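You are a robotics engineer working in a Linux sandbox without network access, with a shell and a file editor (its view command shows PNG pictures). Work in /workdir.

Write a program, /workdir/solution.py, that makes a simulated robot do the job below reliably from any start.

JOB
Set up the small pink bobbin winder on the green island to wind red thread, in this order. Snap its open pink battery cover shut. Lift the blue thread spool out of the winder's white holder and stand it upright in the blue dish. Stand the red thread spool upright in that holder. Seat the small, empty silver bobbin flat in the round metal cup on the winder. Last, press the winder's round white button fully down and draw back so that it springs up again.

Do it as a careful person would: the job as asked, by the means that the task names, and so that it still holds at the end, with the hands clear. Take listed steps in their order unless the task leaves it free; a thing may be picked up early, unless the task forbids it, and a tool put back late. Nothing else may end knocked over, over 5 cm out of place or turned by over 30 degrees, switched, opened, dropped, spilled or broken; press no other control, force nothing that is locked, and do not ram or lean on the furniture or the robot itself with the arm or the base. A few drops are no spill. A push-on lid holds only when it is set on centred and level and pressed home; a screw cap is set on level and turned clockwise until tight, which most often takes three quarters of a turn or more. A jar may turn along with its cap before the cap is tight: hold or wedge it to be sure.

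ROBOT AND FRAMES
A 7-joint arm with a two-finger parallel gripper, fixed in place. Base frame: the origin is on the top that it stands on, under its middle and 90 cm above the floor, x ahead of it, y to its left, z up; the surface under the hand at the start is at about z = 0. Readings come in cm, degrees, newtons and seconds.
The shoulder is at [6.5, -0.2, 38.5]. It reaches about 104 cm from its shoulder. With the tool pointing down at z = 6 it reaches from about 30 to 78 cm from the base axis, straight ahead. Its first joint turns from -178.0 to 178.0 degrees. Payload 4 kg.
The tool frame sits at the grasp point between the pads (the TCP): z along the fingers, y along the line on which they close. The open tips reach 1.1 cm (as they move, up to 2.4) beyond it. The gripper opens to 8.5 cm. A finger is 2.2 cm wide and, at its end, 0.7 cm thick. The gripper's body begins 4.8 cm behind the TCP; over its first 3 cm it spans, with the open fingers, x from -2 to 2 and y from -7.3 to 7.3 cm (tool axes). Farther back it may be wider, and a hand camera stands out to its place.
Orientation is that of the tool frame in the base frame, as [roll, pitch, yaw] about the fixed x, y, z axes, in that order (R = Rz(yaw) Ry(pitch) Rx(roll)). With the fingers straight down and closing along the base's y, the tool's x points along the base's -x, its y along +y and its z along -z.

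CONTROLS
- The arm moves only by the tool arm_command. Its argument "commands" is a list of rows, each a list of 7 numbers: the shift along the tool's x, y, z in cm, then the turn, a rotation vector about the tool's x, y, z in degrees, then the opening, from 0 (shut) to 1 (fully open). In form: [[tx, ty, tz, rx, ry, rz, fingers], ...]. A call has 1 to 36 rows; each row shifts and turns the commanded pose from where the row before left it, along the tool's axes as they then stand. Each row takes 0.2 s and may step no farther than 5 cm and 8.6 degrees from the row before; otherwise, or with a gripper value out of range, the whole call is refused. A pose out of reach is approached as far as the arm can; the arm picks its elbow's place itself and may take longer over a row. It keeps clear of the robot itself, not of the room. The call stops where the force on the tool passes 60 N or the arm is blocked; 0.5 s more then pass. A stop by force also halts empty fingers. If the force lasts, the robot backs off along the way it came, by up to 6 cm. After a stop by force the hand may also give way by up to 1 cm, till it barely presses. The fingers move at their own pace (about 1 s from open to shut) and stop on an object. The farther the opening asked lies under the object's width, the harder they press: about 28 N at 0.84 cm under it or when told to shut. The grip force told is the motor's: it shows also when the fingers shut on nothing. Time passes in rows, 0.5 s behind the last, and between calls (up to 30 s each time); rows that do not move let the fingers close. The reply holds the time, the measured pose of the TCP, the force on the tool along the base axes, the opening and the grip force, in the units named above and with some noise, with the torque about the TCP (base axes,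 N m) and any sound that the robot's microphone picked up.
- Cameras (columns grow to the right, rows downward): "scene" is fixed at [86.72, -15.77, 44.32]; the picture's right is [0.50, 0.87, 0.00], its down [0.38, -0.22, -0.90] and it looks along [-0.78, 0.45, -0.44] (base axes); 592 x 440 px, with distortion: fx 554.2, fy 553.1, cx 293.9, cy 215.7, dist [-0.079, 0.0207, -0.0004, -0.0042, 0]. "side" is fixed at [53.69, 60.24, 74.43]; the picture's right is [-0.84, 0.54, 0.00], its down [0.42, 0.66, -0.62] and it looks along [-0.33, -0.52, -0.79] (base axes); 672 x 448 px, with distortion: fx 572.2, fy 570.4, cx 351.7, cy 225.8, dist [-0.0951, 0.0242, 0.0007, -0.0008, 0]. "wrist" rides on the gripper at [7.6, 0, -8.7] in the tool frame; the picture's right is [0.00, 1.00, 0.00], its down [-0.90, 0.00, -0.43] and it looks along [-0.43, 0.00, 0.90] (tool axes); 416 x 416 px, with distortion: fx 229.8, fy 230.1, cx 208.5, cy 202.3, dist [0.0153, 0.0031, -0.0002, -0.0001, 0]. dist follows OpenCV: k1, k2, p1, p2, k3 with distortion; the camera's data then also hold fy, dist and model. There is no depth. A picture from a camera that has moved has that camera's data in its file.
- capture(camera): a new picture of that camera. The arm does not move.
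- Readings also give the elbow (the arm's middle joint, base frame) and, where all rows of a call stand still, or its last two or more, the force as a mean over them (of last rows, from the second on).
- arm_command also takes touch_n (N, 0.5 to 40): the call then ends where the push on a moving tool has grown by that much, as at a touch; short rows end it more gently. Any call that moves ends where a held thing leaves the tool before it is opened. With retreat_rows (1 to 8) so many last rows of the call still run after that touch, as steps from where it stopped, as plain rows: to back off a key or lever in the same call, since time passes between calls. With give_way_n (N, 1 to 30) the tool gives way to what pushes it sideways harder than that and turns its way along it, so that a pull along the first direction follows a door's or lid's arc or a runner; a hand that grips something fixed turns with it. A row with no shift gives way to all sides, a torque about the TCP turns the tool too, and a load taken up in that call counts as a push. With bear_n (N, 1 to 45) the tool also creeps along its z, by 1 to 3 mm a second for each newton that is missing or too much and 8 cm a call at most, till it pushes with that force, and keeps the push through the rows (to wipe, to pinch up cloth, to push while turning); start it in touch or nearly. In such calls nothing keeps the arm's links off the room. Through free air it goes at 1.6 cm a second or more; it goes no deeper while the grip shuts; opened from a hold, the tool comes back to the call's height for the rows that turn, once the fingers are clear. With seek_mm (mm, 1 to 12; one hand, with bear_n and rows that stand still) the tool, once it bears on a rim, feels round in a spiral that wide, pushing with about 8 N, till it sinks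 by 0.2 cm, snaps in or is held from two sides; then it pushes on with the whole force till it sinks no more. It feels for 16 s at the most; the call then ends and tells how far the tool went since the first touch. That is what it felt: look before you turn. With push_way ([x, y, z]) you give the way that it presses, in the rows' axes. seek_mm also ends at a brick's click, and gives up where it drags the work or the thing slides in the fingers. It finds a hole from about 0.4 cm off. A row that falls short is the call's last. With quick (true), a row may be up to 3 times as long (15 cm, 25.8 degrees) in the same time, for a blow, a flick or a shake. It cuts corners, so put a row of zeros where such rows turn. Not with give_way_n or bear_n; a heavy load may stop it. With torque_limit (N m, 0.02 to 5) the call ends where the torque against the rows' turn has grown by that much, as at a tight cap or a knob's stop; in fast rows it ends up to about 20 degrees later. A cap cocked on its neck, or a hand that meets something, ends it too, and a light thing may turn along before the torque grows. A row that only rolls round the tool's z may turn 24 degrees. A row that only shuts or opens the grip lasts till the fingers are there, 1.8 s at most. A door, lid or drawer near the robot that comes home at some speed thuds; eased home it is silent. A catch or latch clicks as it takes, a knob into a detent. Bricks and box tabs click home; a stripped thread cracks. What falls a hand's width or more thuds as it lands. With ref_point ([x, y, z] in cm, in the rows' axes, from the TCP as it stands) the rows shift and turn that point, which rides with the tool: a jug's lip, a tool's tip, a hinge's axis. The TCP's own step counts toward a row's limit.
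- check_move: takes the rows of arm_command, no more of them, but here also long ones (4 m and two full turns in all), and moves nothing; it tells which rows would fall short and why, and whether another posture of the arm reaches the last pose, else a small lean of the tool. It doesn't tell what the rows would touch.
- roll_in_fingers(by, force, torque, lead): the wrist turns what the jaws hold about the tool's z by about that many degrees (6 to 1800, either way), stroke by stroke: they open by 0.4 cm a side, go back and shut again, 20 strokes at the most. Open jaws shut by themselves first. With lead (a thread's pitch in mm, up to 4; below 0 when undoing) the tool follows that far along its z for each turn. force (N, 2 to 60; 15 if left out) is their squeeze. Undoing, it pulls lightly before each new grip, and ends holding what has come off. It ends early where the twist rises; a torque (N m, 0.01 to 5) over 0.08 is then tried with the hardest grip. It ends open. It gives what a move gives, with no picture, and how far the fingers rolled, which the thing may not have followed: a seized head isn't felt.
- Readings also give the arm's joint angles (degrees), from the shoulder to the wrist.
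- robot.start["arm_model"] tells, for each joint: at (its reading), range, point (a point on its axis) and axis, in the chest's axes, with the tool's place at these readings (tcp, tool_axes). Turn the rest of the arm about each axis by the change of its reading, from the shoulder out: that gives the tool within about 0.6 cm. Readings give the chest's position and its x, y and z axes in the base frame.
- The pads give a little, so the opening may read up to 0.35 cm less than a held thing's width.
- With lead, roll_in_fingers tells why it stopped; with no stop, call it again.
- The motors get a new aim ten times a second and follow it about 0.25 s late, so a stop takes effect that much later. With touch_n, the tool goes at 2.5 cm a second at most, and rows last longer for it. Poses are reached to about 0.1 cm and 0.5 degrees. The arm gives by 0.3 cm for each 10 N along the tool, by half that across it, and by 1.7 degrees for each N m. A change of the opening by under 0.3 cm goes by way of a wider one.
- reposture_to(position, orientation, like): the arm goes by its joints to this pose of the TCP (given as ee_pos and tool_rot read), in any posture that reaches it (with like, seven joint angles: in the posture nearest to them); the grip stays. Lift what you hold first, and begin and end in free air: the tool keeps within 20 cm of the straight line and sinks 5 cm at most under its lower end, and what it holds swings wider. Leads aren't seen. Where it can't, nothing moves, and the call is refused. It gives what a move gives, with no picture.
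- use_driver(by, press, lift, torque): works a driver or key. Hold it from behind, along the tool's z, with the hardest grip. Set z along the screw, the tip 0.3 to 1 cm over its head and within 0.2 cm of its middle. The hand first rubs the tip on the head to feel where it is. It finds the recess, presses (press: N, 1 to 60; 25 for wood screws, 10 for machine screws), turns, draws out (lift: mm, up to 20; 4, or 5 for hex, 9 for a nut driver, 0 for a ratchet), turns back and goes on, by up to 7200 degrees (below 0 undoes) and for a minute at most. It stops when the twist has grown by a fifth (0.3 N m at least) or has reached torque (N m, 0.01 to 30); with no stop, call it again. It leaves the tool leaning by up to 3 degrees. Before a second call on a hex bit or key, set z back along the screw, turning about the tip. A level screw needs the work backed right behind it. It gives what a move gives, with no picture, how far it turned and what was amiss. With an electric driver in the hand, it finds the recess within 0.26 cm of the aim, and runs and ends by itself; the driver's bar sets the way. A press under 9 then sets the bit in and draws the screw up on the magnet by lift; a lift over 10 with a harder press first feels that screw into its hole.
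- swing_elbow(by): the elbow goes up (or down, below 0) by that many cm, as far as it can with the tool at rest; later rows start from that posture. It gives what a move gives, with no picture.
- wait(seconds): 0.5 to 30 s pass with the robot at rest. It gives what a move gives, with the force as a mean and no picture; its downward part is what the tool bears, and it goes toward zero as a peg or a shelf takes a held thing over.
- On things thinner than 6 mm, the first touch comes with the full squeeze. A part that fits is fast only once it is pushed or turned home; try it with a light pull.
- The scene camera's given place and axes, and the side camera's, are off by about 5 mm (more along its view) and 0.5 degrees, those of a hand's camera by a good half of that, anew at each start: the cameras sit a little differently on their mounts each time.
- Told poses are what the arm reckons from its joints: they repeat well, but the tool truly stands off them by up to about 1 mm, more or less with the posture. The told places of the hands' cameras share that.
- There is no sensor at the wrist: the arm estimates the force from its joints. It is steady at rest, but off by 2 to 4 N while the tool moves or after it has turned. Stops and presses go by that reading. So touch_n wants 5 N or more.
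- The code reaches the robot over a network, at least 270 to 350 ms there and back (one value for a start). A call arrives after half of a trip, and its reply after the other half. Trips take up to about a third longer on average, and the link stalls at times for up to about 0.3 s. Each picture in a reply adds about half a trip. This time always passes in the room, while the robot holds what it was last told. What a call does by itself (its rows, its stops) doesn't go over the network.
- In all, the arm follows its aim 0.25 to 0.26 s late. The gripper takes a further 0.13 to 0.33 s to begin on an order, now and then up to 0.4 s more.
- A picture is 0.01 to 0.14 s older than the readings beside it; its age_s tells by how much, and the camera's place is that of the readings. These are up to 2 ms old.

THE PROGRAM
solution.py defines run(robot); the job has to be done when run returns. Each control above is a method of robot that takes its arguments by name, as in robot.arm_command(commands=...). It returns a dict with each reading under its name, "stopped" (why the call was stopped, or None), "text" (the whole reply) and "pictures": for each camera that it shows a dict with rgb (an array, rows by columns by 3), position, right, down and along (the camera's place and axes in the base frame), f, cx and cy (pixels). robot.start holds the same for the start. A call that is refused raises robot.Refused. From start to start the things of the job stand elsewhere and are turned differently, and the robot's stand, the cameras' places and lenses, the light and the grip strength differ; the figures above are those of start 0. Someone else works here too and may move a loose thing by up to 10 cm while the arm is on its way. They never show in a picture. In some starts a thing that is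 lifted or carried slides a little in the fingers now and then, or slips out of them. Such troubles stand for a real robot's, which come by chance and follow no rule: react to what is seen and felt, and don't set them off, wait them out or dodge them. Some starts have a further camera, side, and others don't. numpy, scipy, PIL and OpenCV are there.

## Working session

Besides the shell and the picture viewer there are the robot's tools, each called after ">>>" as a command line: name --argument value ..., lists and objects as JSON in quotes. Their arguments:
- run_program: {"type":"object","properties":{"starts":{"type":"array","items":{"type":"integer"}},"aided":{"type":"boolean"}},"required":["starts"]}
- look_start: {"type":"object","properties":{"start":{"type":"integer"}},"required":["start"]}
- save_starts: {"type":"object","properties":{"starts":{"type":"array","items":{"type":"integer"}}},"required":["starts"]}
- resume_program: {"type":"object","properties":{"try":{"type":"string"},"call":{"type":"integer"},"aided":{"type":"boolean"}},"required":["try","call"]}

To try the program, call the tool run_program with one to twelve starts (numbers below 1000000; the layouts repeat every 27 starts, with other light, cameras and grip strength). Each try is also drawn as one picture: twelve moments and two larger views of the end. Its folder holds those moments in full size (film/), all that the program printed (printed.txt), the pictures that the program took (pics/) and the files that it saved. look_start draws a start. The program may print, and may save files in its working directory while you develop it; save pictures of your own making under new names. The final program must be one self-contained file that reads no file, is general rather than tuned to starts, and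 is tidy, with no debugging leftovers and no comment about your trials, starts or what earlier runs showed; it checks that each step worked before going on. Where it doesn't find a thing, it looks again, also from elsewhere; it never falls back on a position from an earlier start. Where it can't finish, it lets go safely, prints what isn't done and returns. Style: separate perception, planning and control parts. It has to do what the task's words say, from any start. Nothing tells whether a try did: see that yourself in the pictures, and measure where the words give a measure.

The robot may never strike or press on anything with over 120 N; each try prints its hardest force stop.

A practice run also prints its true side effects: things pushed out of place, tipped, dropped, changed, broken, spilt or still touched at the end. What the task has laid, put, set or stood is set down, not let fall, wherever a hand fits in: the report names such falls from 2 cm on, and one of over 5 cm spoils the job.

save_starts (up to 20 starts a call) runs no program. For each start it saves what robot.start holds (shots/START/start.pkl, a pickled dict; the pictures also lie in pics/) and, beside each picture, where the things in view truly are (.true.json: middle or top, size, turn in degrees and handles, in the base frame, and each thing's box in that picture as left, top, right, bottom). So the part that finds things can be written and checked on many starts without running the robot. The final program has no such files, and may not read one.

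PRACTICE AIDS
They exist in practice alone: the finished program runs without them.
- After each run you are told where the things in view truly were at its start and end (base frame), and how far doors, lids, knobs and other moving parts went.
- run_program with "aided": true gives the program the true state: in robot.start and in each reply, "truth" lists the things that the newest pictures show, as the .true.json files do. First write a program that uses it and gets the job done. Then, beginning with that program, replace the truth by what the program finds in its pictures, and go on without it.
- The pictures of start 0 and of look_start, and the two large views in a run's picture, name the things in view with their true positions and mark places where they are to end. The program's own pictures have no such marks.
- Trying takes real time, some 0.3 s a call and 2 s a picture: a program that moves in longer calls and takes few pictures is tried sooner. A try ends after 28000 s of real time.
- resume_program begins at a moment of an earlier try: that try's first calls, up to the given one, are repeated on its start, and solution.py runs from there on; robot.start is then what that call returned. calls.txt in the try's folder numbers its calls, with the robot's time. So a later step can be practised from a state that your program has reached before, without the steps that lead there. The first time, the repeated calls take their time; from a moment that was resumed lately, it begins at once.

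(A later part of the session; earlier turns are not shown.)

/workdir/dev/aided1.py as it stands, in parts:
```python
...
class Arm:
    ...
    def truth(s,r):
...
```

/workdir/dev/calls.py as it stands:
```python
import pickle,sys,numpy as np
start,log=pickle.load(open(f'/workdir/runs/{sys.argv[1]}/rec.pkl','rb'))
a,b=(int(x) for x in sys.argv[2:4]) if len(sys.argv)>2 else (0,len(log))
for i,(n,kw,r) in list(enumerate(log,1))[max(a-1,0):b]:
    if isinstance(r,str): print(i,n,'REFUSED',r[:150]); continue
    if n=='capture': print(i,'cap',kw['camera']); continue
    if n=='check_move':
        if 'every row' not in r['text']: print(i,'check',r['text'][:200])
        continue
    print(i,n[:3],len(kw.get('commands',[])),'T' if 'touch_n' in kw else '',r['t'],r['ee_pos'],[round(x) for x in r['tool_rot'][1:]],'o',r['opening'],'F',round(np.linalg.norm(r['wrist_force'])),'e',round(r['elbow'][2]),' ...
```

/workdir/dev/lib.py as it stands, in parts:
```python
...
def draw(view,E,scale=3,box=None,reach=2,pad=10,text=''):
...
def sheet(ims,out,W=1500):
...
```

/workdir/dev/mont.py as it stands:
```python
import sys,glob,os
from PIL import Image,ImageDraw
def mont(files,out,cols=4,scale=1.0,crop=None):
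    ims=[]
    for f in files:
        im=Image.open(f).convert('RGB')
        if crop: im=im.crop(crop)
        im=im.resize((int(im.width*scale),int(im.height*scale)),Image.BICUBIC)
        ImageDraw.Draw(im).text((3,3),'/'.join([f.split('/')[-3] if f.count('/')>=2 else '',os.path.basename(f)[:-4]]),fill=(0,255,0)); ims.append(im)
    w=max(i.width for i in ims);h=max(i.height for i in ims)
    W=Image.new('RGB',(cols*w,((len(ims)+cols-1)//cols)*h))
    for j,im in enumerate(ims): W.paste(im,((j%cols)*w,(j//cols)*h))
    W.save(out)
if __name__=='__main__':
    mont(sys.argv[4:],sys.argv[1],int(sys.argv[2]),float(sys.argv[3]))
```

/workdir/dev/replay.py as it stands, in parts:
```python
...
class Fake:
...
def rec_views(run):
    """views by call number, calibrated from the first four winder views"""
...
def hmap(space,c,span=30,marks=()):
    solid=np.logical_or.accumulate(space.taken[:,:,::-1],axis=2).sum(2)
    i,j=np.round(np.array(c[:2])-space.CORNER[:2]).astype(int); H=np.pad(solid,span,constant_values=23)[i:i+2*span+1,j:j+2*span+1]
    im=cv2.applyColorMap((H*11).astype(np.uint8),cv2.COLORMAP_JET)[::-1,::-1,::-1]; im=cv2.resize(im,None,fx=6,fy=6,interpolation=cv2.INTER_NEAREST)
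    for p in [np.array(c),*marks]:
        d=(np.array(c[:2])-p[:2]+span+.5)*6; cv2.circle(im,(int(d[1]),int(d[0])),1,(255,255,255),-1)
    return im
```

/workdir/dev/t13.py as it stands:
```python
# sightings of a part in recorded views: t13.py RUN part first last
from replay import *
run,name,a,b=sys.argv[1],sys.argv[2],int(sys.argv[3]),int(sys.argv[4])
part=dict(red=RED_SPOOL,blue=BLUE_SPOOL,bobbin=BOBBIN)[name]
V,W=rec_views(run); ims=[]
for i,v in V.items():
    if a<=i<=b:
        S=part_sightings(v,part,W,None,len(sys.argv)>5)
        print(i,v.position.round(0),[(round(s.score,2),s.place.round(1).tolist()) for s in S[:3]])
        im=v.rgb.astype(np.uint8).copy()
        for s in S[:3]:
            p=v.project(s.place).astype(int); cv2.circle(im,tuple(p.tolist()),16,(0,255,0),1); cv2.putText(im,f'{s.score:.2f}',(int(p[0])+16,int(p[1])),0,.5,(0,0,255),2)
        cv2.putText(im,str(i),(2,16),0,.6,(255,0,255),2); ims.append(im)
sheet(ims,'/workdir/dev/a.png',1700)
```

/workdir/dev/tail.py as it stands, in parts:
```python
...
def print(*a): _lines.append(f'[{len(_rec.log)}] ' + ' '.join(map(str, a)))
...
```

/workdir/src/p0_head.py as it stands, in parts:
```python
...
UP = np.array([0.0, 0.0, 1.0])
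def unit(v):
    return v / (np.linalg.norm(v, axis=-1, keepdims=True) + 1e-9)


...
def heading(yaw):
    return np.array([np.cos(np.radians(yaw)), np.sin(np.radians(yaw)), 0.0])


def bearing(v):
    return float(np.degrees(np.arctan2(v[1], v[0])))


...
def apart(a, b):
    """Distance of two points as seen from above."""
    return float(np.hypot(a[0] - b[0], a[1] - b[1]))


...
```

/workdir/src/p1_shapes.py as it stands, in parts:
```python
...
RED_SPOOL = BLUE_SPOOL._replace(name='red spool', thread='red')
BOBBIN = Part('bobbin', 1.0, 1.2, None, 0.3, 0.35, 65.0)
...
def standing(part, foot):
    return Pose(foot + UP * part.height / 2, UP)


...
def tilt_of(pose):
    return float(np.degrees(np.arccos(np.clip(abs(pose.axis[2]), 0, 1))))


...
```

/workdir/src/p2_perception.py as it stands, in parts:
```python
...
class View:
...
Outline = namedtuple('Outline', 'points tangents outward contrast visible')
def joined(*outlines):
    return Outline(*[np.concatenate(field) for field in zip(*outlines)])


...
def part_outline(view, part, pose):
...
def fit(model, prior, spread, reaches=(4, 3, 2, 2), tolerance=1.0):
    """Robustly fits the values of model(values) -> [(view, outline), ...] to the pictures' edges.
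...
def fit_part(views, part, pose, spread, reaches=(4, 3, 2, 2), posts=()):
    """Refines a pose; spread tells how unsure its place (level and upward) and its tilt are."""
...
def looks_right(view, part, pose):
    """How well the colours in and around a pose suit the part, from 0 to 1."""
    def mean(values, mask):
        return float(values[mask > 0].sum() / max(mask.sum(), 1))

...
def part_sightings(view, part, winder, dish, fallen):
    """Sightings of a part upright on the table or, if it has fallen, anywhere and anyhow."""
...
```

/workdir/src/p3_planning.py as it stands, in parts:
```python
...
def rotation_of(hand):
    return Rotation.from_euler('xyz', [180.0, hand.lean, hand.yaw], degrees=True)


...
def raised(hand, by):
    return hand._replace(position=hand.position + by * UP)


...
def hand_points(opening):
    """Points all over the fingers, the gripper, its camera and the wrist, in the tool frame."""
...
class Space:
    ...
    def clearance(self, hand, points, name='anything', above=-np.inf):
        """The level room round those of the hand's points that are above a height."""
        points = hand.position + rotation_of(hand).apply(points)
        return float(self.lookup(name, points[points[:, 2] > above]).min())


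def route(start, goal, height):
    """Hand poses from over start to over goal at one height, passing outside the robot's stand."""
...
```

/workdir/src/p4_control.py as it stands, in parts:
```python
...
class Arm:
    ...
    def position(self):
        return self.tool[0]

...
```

View /workdir/dev/a.png

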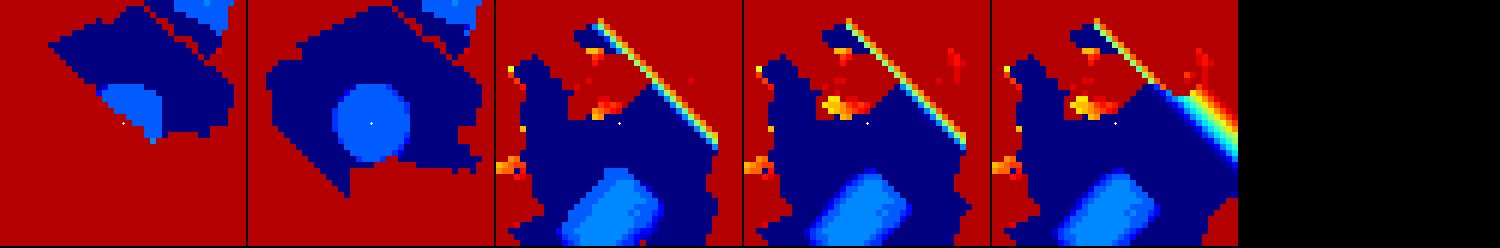

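```bash
cd /workdir/dev; python3 t13.py 011_start0 red 64 74; cp a.png b.png;  python3 t13.py 011_start3 red 64 80; python3 mont.py c.png 1 1 b.png a.png
```

```text
64 [ 87. -16.  44.] []
65 [54. 60. 74.] [(0.93, [53.4, 17.5, 2.5]), (0.06, [76.3, 17.5, 2.5])]
70 [65. 13. 38.] [(0.47, [53.4, 17.1, 2.5])]
73 [42. 13. 38.] [(0.42, [53.5, 17.1, 2.5])]
74 [ 87. -16.  44.] []
64 [15. 74. 37.] [(0.11, [38.3, -12.1, 2.5])]
65 [ 69. -38.  63.] [(0.94, [40.9, -14.7, 2.5])]
71 [ 50. -22.  38.] [(0.31, [40.7, -14.6, 2.5])]
74 [ 30. -11.  38.] [(0.37, [40.9, -14.7, 2.5])]
75 [15. 74. 37.] [(0.88, [40.5, -15.9, 2.5])]
76 [ 69. -38.  63.] [(0.92, [40.9, -14.7, 2.5])]
```

View /workdir/dev/c.png

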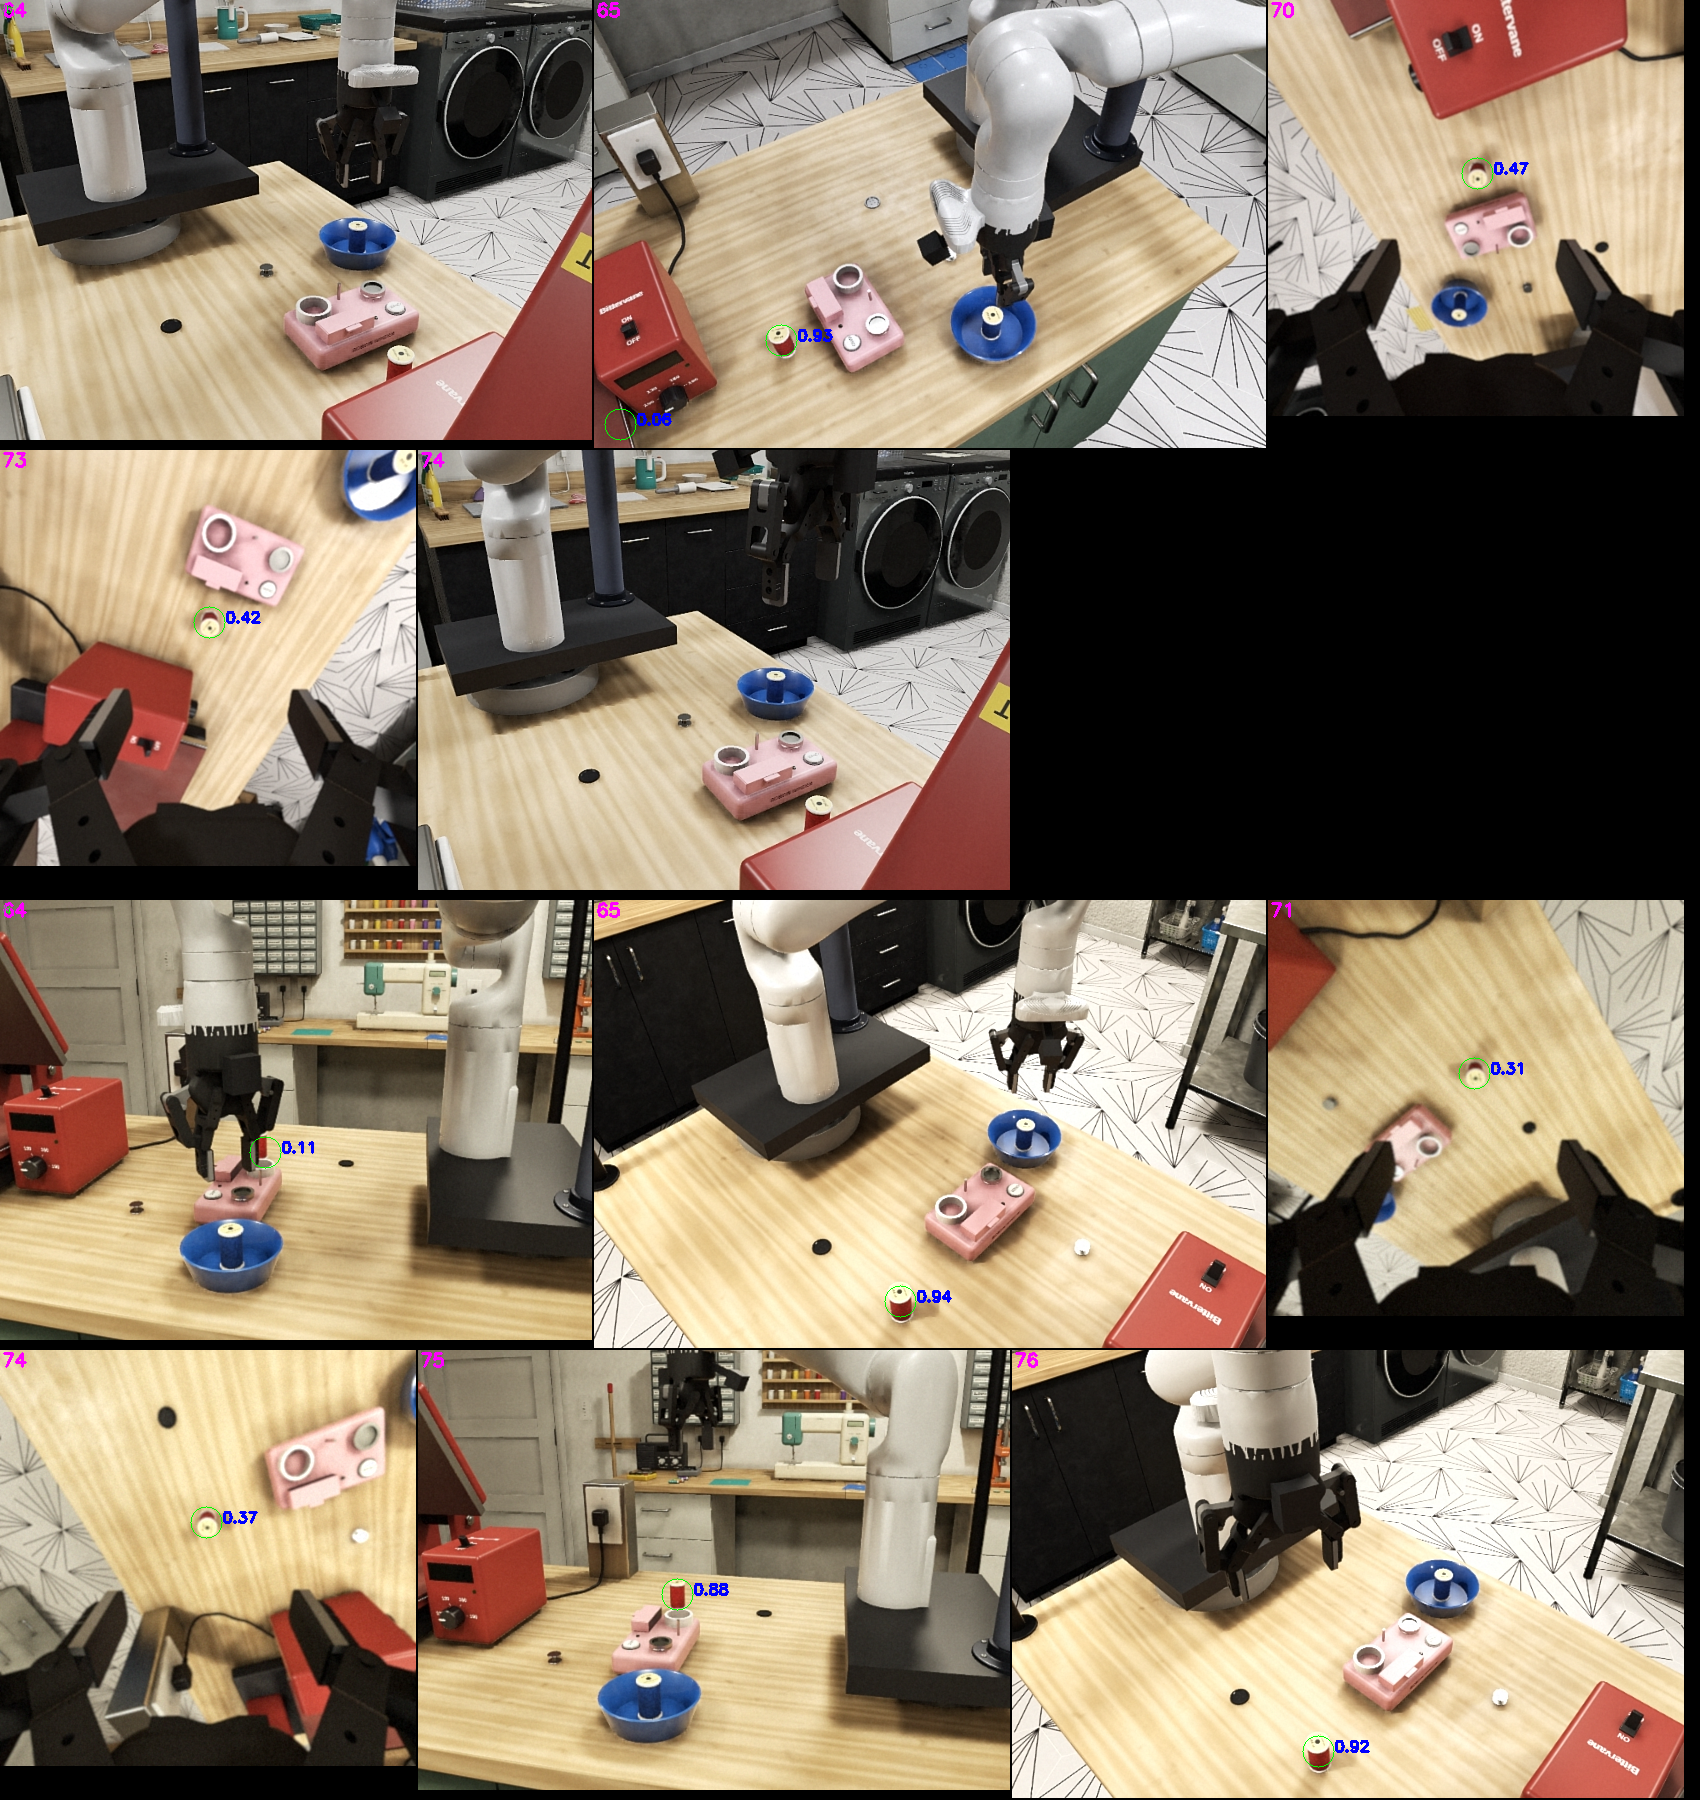

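```bash
cd /workdir/dev; cat > t15.py <<'E'
from replay import *
ims=[]
for run,idx,c in (('011_start0',(70,73),(53.5,17.2)),('011_start3',(71,74),(40.8,-14.7))):
    V,W=rec_views(run)
    for i in idx:
        v=V[i]; s=part_sightings(v,RED_SPOOL,W,None,False)[0]; p,sup=fit_part([v],RED_SPOOL,s.thing,(0.5,.01,.1),(2,2))
        print(run,i,round(sup,2),round(looks_right(v,RED_SPOOL,p),2)); ims.append(draw(v,part_outline(v,RED_SPOOL,p),7))
for run,idx in (('011_start4',(136,138)),('011_start21',(149,151)),('010_start2',(124,126))):
    V,W=rec_views(run)
    for i in idx:
        v=V[i]; ims.append(draw(v,part_outline(v,BOBBIN,standing(BOBBIN,W.cup)),6,pad=14))
sheet(ims,'a.png',1500)
E
python3 t15.py; cd ..; python3 dev/calls.py 011_start1 63 105 | cut -c1-180
```

```text
011_start0 70 0.81 0.59
011_start0 73 0.76 0.57
011_start3 71 0.78 0.4
011_start3 74 0.78 0.48
63 cap scene
64 cap side
65 arm 12  138.1 [49.89, 24.98, 28.96] [1, -90] o 4.41 F 2 e 59 j7 -72  
66 arm 1  139.8 [49.88, 24.98, 28.94] [1, -90] o 8.53 F 2 e 59 j7 -72  
68 arm 27  146.4 [53.05, -31.91, 29.04] [0, -80] o 8.53 F 2 e 61 j7 -11  
69 cap wrist
71 arm 22  152.6 [49.36, -25.42, 29.07] [0, 140] o 8.53 F 7 e 56 j7 -140  
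72 cap wrist
73 cap scene
74 cap side
76 arm 19  159.3 [61.2, 8.11, 29.01] [0, 160] o 8.53 F 5 e 53 j7 -165  
77 cap wrist
79 arm 12  163.5 [51.25, -7.53, 29.05] [0, 160] o 8.53 F 5 e 56 j7 -135  
80 cap wrist
82 arm 12  167.7 [33.24, -6.45, 29.06] [0, 160] o 8.53 F 5 e 61 j7 -114  
83 cap wrist
85 arm 14  172.3 [19.01, -20.3, 29.12] [0, -120] o 8.53 F 1 e 79 j7 -35  
86 swi 0  175.7 [18.97, -20.28, 29.09] [0, -120] o 8.53 F 1 e 55 j7 26  
87 cap wrist
88 cap scene
89 cap side
91 arm 12  181.0 [5.03, -33.47, 29.09] [0, -120] o 8.53 F 1 e 60 j7 40  
92 cap wrist
94 arm 12  184.8 [-3.86, -27.47, 29.5] [-2, -62] o 8.47 F 4 e 72 j7 104 stopped in row 10: the arm was blocked (upper arm  
95 arm 7  187.0 [-3.8, -27.59, 29.45] [-2, -63] o 8.53 F 2 e 72 j7 104  
96 cap scene
97 cap side
99 arm 28  194.9 [55.05, -32.56, 30.38] [0, -60] o 8.53 F 2 e 56 j7 11  
100 arm 7  197.2 [54.96, -32.56, 30.43] [0, -60] o 8.53 F 1 e 56 j7 10  
101 cap scene
102 cap side
104 arm 5  200.6 [54.9, -32.13, 29.08] [0, -60] o 8.53 F 2 e 55 j7 11  
105 cap wrist
```

View /workdir/dev/a.png

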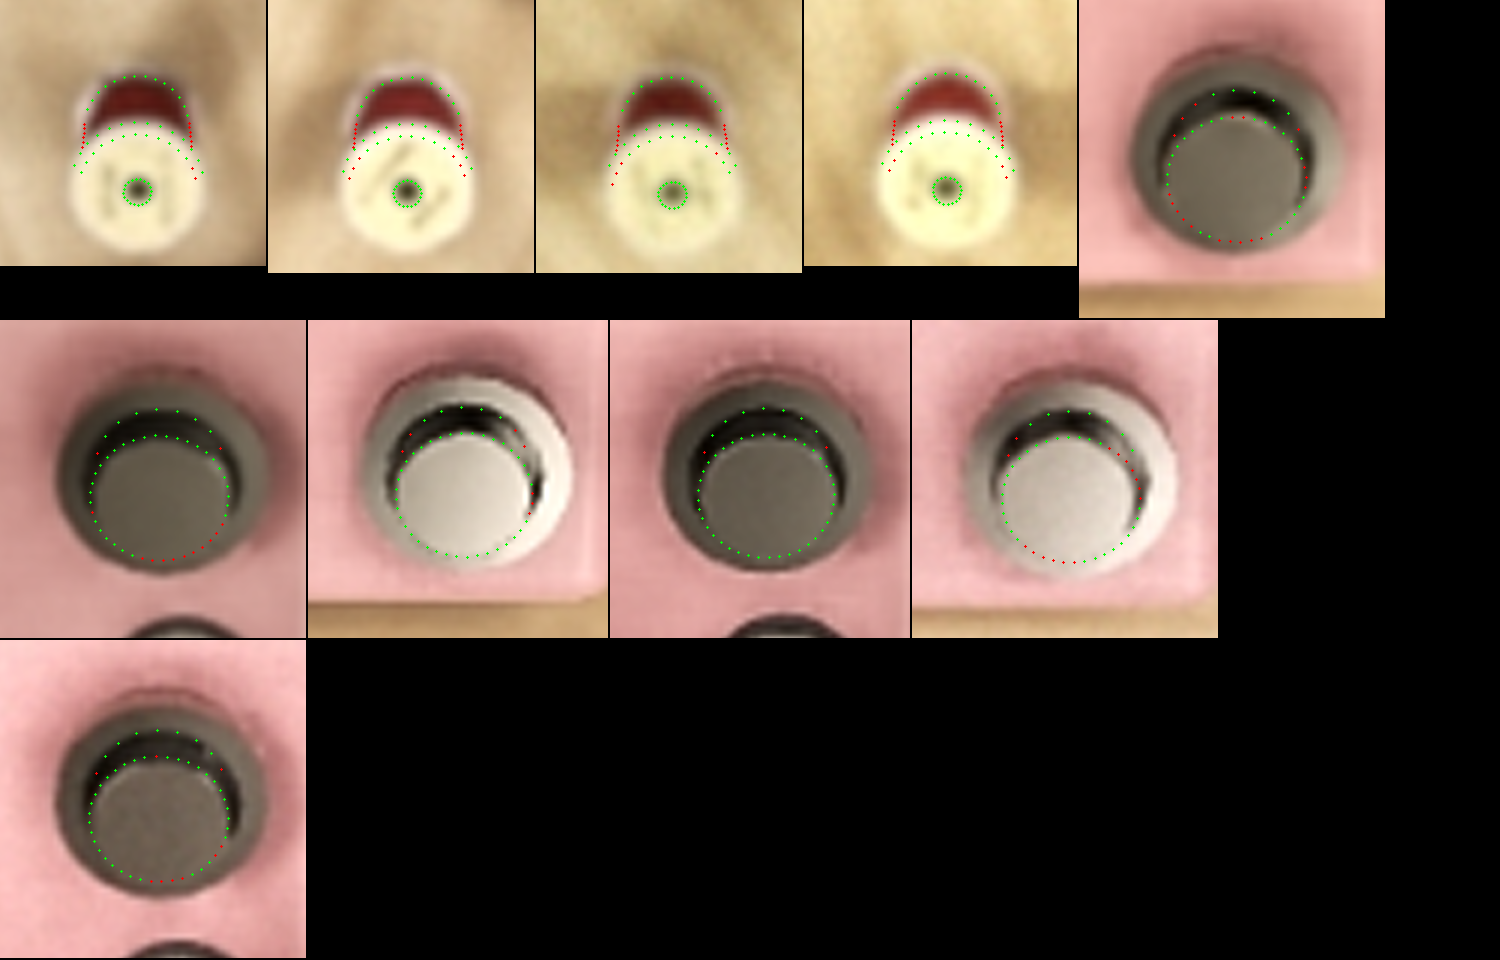

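View /workdir/runs/011_start1/film.png

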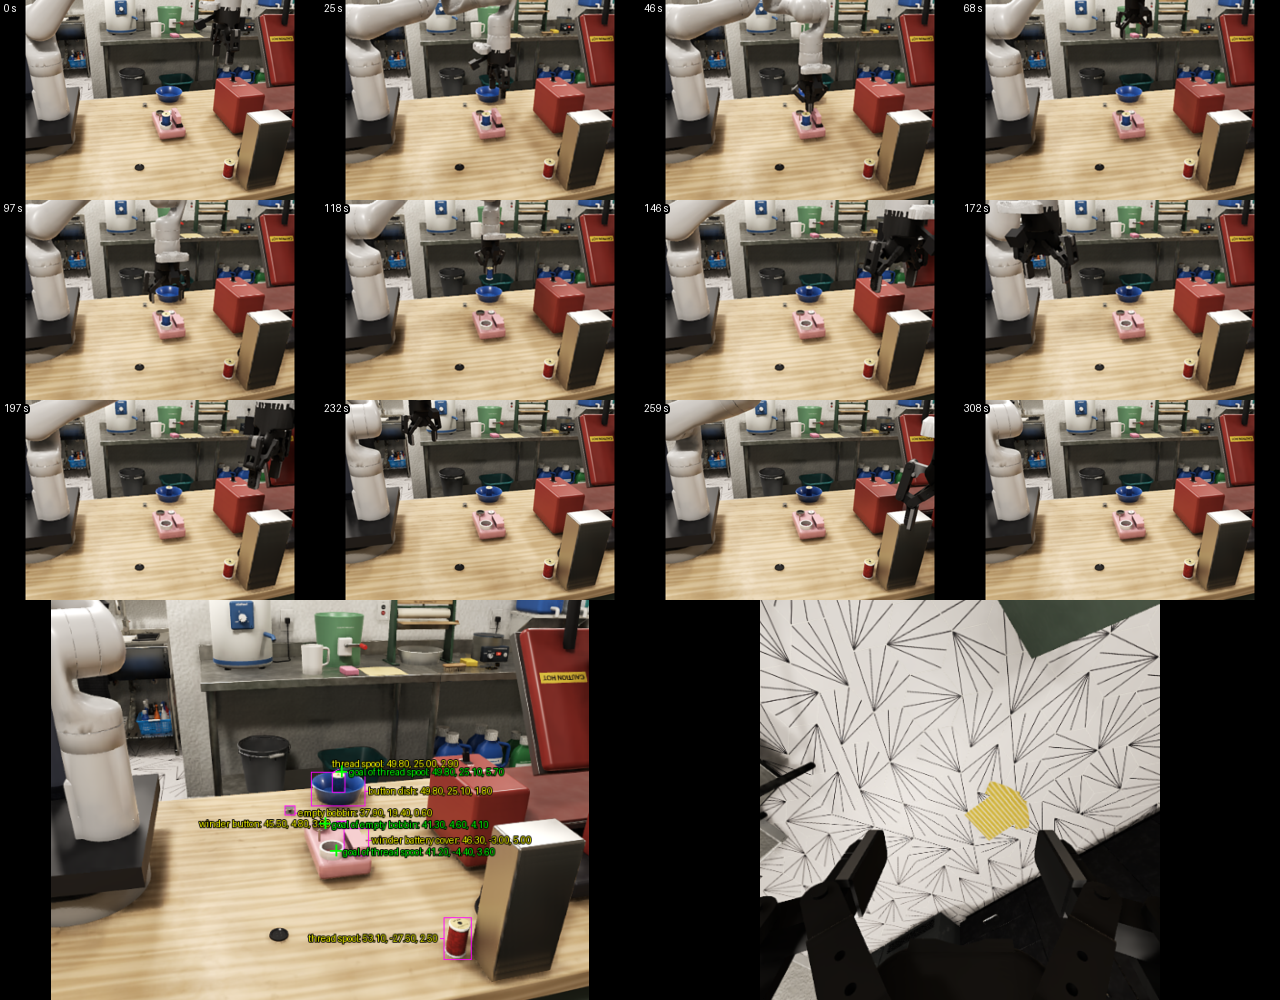

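```bash
cd /workdir/dev; cat > t16.py <<'E'
from replay import *
from scipy.optimize import least_squares
V,W=rec_views('011_start18')
# hand-read corners of the post (sheet coordinates minus offsets)
obs={'64':{(-1,-1,1):(1358-1268,160),(1,-1,1):(1358-1268,160)}}
plug=np.array([70.9,13.2,0]); u,v=heading(45),heading(135)
def box(x): return np.array([plug+a*u+b*v+c*UP for a in x[0:2] for b in x[2:4] for c in (0,x[4])])
def model(x):
    out=[]
    for i in (64,68,71,74):
        B=box(x); E=[]
        for a,b in ((1,3),(3,7),(7,5),(5,1),(0,1),(2,3),(4,5),(6,7)):
            P=np.linspace(B[a],B[b],12)[1:-1]; t=unit(B[b]-B[a]); o=unit((B[a]+B[b])/2-B.mean(0))
            E.append(Outline(P,np.tile(t,(10,1)),np.tile(o,(10,1)),np.zeros((10,3)),np.ones(10,bool)))
        out.append((V[i],joined(*E)))
    return out
x,s=fit(model,[-4.5,4.5,-8,-2.3,20],[1,1,1,1,1],(12,8,6,4,3,2)); print(x.round(2),s)
sheet([draw(vv,E,2,pad=20) for vv,E in model(x)],'a.png',1500)
E
python3 t16.py; cat summ2.py | head -30
```

```text
[-4.34  4.47 -8.23 -2.36 19.89] 0.6806451612903226
import pickle,json,glob,numpy as np
def truth(i):
    T={}
    for f in glob.glob(f'/workdir/shots/{i}/pics/*.true.json'):
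        for t in json.load(open(f))['things']:
            n=t['name']
            if n=='thread spool': n='blue' if t['centre'][2]>4 else 'red'
            T[n]=t
    return T
if __name__=='__main__':
  for i in range(27):
    T=truth(i); s=pickle.load(open(f'shots/{i}/start.pkl','rb'))
    ax=np.array(T['winder battery cover']['axis'][:2]); v=-ax; u=np.array([v[1],-v[0]])
    piv=np.array(T['winder battery cover']['pivot'][:2]); c=piv-1.4*u+3*v
    def L(p): 
        d=np.array(p[:2])-c; return (round(d@u),round(d@v))
    print(i,'yaw',round(np.degrees(np.arctan2(u[1],u[0]))),'base',L([0,0]),{k[-6:]:L(T[k]['centre']) for k in ['red','empty bobbin','button dish','coat button','heat press switch','heat press plug'] if k in T}, 'j7',s['joint angles'][0],s['joint angles'][6])
```

View /workdir/dev/a.png

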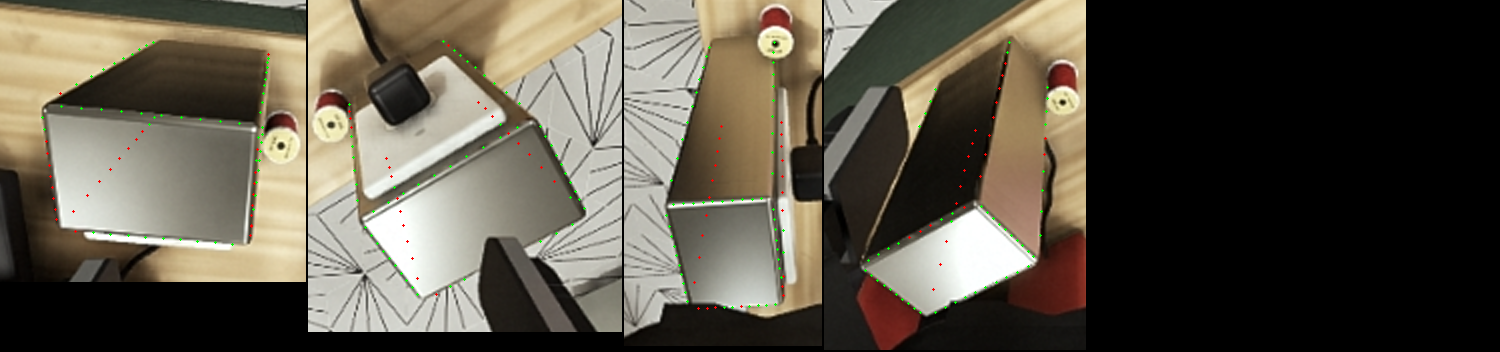

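```bash
cd /workdir/dev; cat > t17.py <<'E'
from lib import *
def frame(i):
    T=truth(i); ax=np.array(T['winder battery cover']['axis'][:2]); v=-ax; u=np.array([v[1],-v[0]])
    piv=np.array(T['winder battery cover']['pivot'][:2]); c=piv-1.4*u+3*v
    if 'heat press plug' in T: o=np.array(T['heat press plug']['centre'][:2])
    elif 'heat press switch' in T: o=np.array(T['heat press switch']['centre'][:2])-9.1*u-29.7*v
    else: o=np.array(T['heat press dial']['centre'][:2])-9.1*u-34.9*v
    return T,o,u,v,c
if __name__=='__main__':
  for i in range(27):
    T,o,u,v,c=frame(i)
    L=lambda p:np.array([(np.array(p[:2])-o)@u,(np.array(p[:2])-o)@v])
    def d(p,lo,hi): return round(float(np.linalg.norm(np.maximum(np.maximum(np.array(lo)-p,p-np.array(hi)),0))),1)
    s=f'{i:2} yaw {bearing(u):4.0f} base {L([0,0]).round().astype(int)} W {L(c).round().astype(int)}'
    for k in ('red','empty bobbin','button dish'):
        if k in T: p=L(T[k]['centre']); s+=f" | {k[-3:]} {p.round().astype(int)} post {d(p,(-4.4,-8.3),(4.5,-2.3))} box {d(p,(4.1,17),(14.1,34))} w {apart(T[k]['centre'],c):.0f} r {apart(T[k]['centre'],(0,0)):.0f} az {bearing(T[k]['centre']):.0f}"
    print(s)
E
python3 t17.py
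```

```text
Traceback (most recent call last):
  File "/workdir/dev/t17.py", line 11, in <module>
    T,o,u,v,c=frame(i)
              ~~~~~^^^
  File "/workdir/dev/t17.py", line 7, in frame
    else: o=np.array(T['heat press dial']['centre'][:2])-9.1*u-34.9*v
                     ~^^^^^^^^^^^^^^^^^^^
KeyError: 'heat press dial'
```

```bash
cd /workdir/dev; sed -i "s/    else: o=np.array(T\['heat press dial'\]\['centre'\]\[:2\])-9.1\*u-34.9\*v/    else: o=c+np.array([99.,99])/" t17.py; python3 t17.py
```

```text
 0 yaw    0 base [-142 -117] W [-99 -99] | red [ -88 -100] post 124.6 box 149.4 w 11 r 56 az 18 | bin [-117 -101] post 146.3 box 169.5 w 18 r 30 az 33 | ish [-115  -87] post 135.3 box 157.7 w 20 r 41 az 49
 1 yaw    0 base [-60  26] W [-16  26] | red [-6 -2] post 2.1 box 21.4 w 29 r 60 az -27 | bin [-22  45] post 50.5 box 28.0 w 20 r 43 az 27 | ish [-10  51] post 53.5 box 21.8 w 26 r 56 az 27
 2 yaw    0 base [-59  21] W [-16  17] | red [-26  26] post 35.0 box 29.7 w 12 r 34 az 8 | bin [-13  32] post 35.0 box 17.1 w 15 r 48 az 13 | ish [-20  44] post 48.7 box 26.4 w 27 r 45 az 30
 3 yaw    0 base [-59  26] W [-21  30] | red [-19  11] post 19.6 box 23.6 w 19 r 43 az -20 | bin [-7 35] post 37.0 box 11.0 w 15 r 53 az 9 | ish [-25  46] post 52.6 box 31.8 w 17 r 40 az 31
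 4 yaw    0 base [-60  21] W [-16  24] | red [-1 23] post 25.2 box 5.2 w 15 r 58 az 2 | bin [-1 36] post 38.1 box 5.4 w 20 r 60 az 14 | ish [-7 48] post 50.1 box 17.5 w 26 r 59 az 27
 5 yaw  -45 base [ -43 -149] W [   0 -141] | red [ -10 -149] post 141.0 box 166.8 w 13 r 33 az -46 | bin [ -15 -114] post 106.4 box 132.5 w 30 r 44 az 6 | ish [   5 -123] post 114.5 box 139.8 w 19 r 55 az -17
 6 yaw    0 base [-60  26] W [-16  26] | red [-36   4] post 31.9 box 41.9 w 29 r 32 az -43 | bin [-28  39] post 47.5 box 32.7 w 18 r 34 az 22 | ish [-7 47] post 49.0 box 16.6 w 23 r 57 az 22
 7 yaw   45 base [-60  41] W [-17  21] | red [-42   0] post 37.4 box 48.9 w 33 r 45 az -21 | bin [-5 51] post 53.2 box 19.3 w 32 r 55 az 55 | ish [-25  45] post 51.4 box 31.3 w 25 r 34 az 51
 8 yaw    0 base [-130 -113] W [-99 -99] | red [ -90 -119] post 139.5 box 165.0 w 22 r 41 az -8 | bin [-110  -82] post 129.2 box 151.5 w 20 r 37 az 57 | ish [-79 -99] post 117.8 box 143.1 w 20 r 53 az 15
 9 yaw   45 base [-184    5] W [-141    0] | red [-165  -21] post 161.2 box 173.4 w 32 r 32 az -9 | bin [-156   18] post 152.8 box 159.9 w 24 r 31 az 71 | ish [-134   16] post 130.5 box 137.7 w 17 r 51 az 58
10 yaw  -90 base [-60  21] W [-16  35] | red [-28  31] post 40.8 box 32.2 w 12 r 33 az -72 | bin [-36  36] post 49.6 box 40.2 w 20 r 28 az -57 | ish [-10  51] post 53.6 box 21.8 w 17 r 58 az -59
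11 yaw    0 base [-54  21] W [-20  30] | red [-18  14] post 21.1 box 21.9 w 16 r 37 az -10 | bin [-29  39] post 48.1 box 33.3 w 13 r 32 az 35 | ish [-22  49] post 54.3 box 29.8 w 19 r 44 az 41
12 yaw    0 base [-59  21] W [-16  18] | red [-5  1] post 3.5 box 18.1 w 21 r 58 az -20 | bin [-23  29] post 36.8 box 27.6 w 13 r 37 az 13 | ish [-12  36] post 39.5 box 16.0 w 19 r 50 az 18
13 yaw    0 base [-60  26] W [-12  30] | red [-22  -4] post 17.9 box 34.0 w 36 r 48 az -39 | bin [-28  47] post 55.1 box 35.2 w 24 r 38 az 35 | ish [-10  51] post 53.5 box 21.8 w 21 r 56 az 27
14 yaw    0 base [-60  21] W [-16  20] | red [-27  21] post 32.3 box 31.3 w 11 r 32 az -0 | bin [-45  49] post 65.5 box 51.2 w 41 r 32 az 63 | ish [-23  41] post 46.9 box 28.0 w 22 r 41 az 29
15 yaw    0 base [-60  16] W [-27  30] | red [-15  19] post 24.2 box 19.1 w 16 r 45 az 5 | bin [-49  53] post 71.0 box 56.6 w 32 r 38 az 75 | ish [-5 31] post 33.2 box 9.0 w 22 r 57 az 15
16 yaw    0 base [-60  26] W [-16  20] | red [-28  18] post 31.1 box 32.2 w 12 r 32 az -14 | bin [-21  36] post 42.0 box 25.3 w 17 r 40 az 15 | ish [-9 49] post 51.1 box 19.8 w 29 r 55 az 24
17 yaw  -45 base [-55  26] W [-17  13] | red [-17   0] post 13.1 box 27.3 w 13 r 45 az -80 | bin [-36   7] post 33.0 box 41.3 w 20 r 26 az -90 | ish [-16  38] post 42.2 box 20.1 w 25 r 41 az -27
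18 yaw   45 base [-60  41] W [-17  11] | red [-6 -2] post 1.6 box 21.4 w 17 r 69 az 6 | bin [-3 35] post 36.9 box 6.9 w 27 r 57 az 39 | ish [-24  41] post 47.6 box 29.4 w 30 r 35 az 45
19 yaw    0 base [-60  21] W [-29  30] | red [-15   9] post 15.4 box 20.7 w 25 r 46 az -15 | bin [-32  50] post 59.4 box 39.4 w 21 r 41 az 47 | ish [-13  27] post 30.7 box 17.5 w 16 r 47 az 8
20 yaw   45 base [-60  26] W [-17  27] | red [-25  -5] post 20.3 box 36.1 w 32 r 46 az 4 | bin [-34  33] post 45.8 box 38.0 w 18 r 27 az 60 | ish [ 8 52] post 54.4 box 18.0 w 35 r 72 az 66
21 yaw    0 base [-60  26] W [-16  25] | red [-4  5] post 7.6 box 14.0 w 24 r 60 az -20 | bin [-10  39] post 41.9 box 15.4 w 15 r 51 az 15 | ish [-29  52] post 59.5 box 37.7 w 29 r 40 az 41
22 yaw  -90 base [-54  16] W [-16  23] | red [-26  16] post 28.4 box 29.9 w 11 r 29 az -89 | bin [-42  51] post 64.8 box 48.9 w 38 r 37 az -20 | ish [-12  42] post 44.8 box 18.1 w 19 r 50 az -58
23 yaw    0 base [-60  21] W [-16  13] | red [-10   2] post 7.2 box 20.6 w 13 r 53 az -21 | bin [-29  32] post 42.2 box 33.3 w 23 r 32 az 20 | ish [-7 29] post 31.4 box 11.5 w 18 r 53 az 9
24 yaw  -90 base [-60  21] W [-11  30] | red [-33  24] post 39.3 box 37.4 w 23 r 27 az -82 | bin [-29  37] post 45.9 box 33.0 w 19 r 35 az -63 | ish [-2 50] post 52.1 box 17.0 w 22 r 64 az -63
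25 yaw  -45 base [-60  26] W [-17  24] | red [-30  20] post 33.9 box 34.4 w 14 r 30 az -57 | bin [-33  24] post 38.8 box 36.8 w 16 r 27 az -48 | ish [-23  50] post 56.0 box 31.9 w 27 r 44 az -11
26 yaw    0 base [-60  41] W [-11  30] | red [-34  21] post 37.5 box 38.2 w 25 r 32 az -38 | bin [ 0 54] post 56.5 box 20.6 w 27 r 61 az 13 | ish [-20  50] post 54.3 box 28.5 w 22 r 41 az 13
```

```bash
cd /workdir/dev; cat > t18.py <<'E'
from replay import *
import lib
ims=[]
orig=lib.plan_travel
def pt(space,start,goal,points):
    r=orig(space,start,goal,points)
    if len(points)>len(hand_points(2.0))+20 and goal.position[2]<20 and start.position[2]<20:
        low=route(start,goal,16.); c=[space.clearance(raised(h,-1.5),points) for h in low]; k=int(np.argmin(c))
        print('TRAVEL',run,lib.FAKE.i,round(r[0].position[2],1),np.round(c,1))
        if r[0].position[2]>17: ims.append(hmap(space,low[k].position,30,marks=low[k].position+rotation_of(low[k]).apply(points[::3])))
    return r
lib.plan_travel=pt
for run,n in (('010_start2',115),('011_start21',140),('011_start4',130),('011_start0',56),('011_start3',56),('011_start18',50),('011_start1',56)):
    f=Fake(run); f.log=f.log[:n]; lib.FAKE=f
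    try: lib.run(f)
    except Done as e: pass
sheet(ims,'/workdir/dev/a.png',1500)
E
time python3 t18.py | grep -A1 TRAVEL | grep -v -E "^(--|held|dish|pre|hover)"
cat > t19.py <<'E'
from replay import *
def seated(views,part,seat):
    p,s=fit_part(views,part,standing(part,seat),(0.15,0.01,0.1),(3,2,2)); q,t=fit_part(views,part,standing(part,seat),(0.3,0.3,10))
    return round(s,2),(p.centre-standing(part,seat).centre).round(2),'free',round(t,2),round(tilt_of(q),1),(q.centre-standing(part,seat).centre).round(2)
for run,idx in (('011_start4',(136,138)),('011_start21',(149,151)),('010_start2',(124,126))):
    V,W=rec_views(run); print(run,seated([V[i] for i in idx],BOBBIN,W.cup))
E
python3 t19.py; cat t9.py | head -30
```

```text
TRAVEL 010_start2 14 22.5 [-0.5 -0.5 -0.5]
TRAVEL 010_start2 46 29.0 [-0.5 -0.5 -0.5 -0.5 -0.5 -0.5 -0.5 -0.5 -0.5 -0.5  1.5  3.1  3.7  2.7
  2.3]
TRAVEL 010_start2 78 14.0 [1.5 2.7 5.3 6.5 4.9 3.1 1.5]
TRAVEL 010_start2 112 12.3 [6.7 6.7 5.3 4.5 4.9 5.5]
TRAVEL 011_start21 14 26.5 [-0.5 -0.5 -0.5]
TRAVEL 011_start21 54 29.0 [ 1.5  0.5 -0.5 -0.5 -0.5 -0.5 -0.5 -0.5 -0.5 -0.5 -0.5 -0.5  0.5  3.1
  2.5]
TRAVEL 011_start21 99 20.0 [ 3.1  3.9  4.9  3.7  2.5  1.5  0.5 -0.5 -0.5 -0.5 -0.5 -0.5 -0.5 -0.5
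 -0.5 -0.5  0.5  1.5]
TRAVEL 011_start21 134 20.2 [ 6.7  8.1  6.7  4.9  2.3 -0.5]
TRAVEL 011_start4 14 24.5 [-0.5 -0.5 -0.5]
TRAVEL 011_start4 43 29.0 [ 1.5 -0.5 -0.5 -0.5 -0.5 -0.5 -0.5 -0.5 -0.5 -0.5 -0.5  1.5  0.9  1.5]
TRAVEL 011_start4 82 20.0 [3.1 3.7 4.5 5.1 5.9 6.5 4.9 3.9 2.5 0.9 2.3]
TRAVEL 011_start4 125 20.3 [ 2.7  2.7  3.5  3.5  2.7  3.1  3.1  3.7  4.5  5.3  6.1  7.1  6.7  5.9
  5.9  4.9  4.5  3.9  3.7  3.1  3.1  2.3  1.7  0.9 -0.5 -0.5]
TRAVEL 011_start0 14 26.5 [-0.5 -0.5 -0.5]
TRAVEL 011_start0 53 23.9 [ 2.5  0.9  0.5 -0.5 -0.5  1.7  3.1  1.7  2.5  2.7  2.3]
TRAVEL 011_start3 14 26.5 [-0.5 -0.5 -0.5]
TRAVEL 011_start3 53 24.0 [ 0.5 -0.5 -0.5  0.9  2.7  3.7  3.5  3.1  3.1  2.5]
TRAVEL 011_start18 14 26.5 [-0.5 -0.5 -0.5]
TRAVEL 011_start18 47 29.0 [ 0.5 -0.5 -0.5 -0.5 -0.5 -0.5 -0.5 -0.5 -0.5  0.5 -0.5 -0.5  0.9  2.7
  1.5]
TRAVEL 011_start1 14 22.5 [-0.5 -0.5 -0.5]
TRAVEL 011_start1 52 29.0 [ 1.5 -0.5  0.5 -0.5 -0.5 -0.5 -0.5 -0.5 -0.5 -0.5 -0.5  0.5  2.3  1.5]
011_start4 (0.62, array([ 0.05, -0.04, -0.  ]), 'free', 0.67, 13.2, array([0.05, 0.18, 0.16]))
011_start21 (0.88, array([-0.01,  0.02, -0.  ]), 'free', 0.91, 6.7, array([-0.08, -0.02, -0.01]))
010_start2 (0.8, array([ 0.04, -0.  , -0.  ]), 'free', 0.83, 4.6, array([-0.01, -0.01, -0.01]))
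from lib import *
M=pickle.load(open('mounts.pkl','rb'))
for r in M:
    L=load(f'005_start{r}'); t=time.time(); S=winder_sightings(L[0]['v']); w=tw(L)
    W,m,s=calibrate([e['v'] for e in L[:4]],S[0].thing); print(r,[round(x.score,2) for x in S],(W.pose-w).round(2),m.round(2),round(s,2),round(time.time()-t,1))
    L=load(f'005_start{r}',m)
    for part,I,key in((RED_SPOOL,(13,14),'thread spool'),(BOBBIN,(21,22),'empty bobbin')):
        print('  ',part.name,[[round(x.score,2) for x in part_sightings(L[i]['v'],part,W,None,False)[:3]] for i in I],end='')
    print('  dish',[[round(x.score,2) for x in dish_sightings(L[i]['v'])] for i in (10,11,12)],'lamp',lamp_is_lit(L[29]['v'],W),lamp_is_lit(L[31]['v'],W))
    for part,i0,I in((RED_SPOOL,15,(17,18,19)),(BOBBIN,23,(25,26,27))):
        v=L[i0]['v']; p=sight_part(L[i0-1]["v"],part,at_height(v.tool[0],part.height/2),0,False).thing; p,s=fit_part([v],part,p,(.3,.01,.1)); h=held_in(L[i0+1]['v'].tool,p); print('     ',h.centre.round(2),round(s,2),end=' ')
        for i in I:
            h2,s=fit_held(L[i]['v'],part,h); print((h2.centre-h.centre).round(2)[::2],round(np.degrees(np.arcsin(h2.axis[0])),1),round(s,2),end=' ')
        print()
real	2m12.595s
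user	2m15.604s
sys	0m7.978s
```

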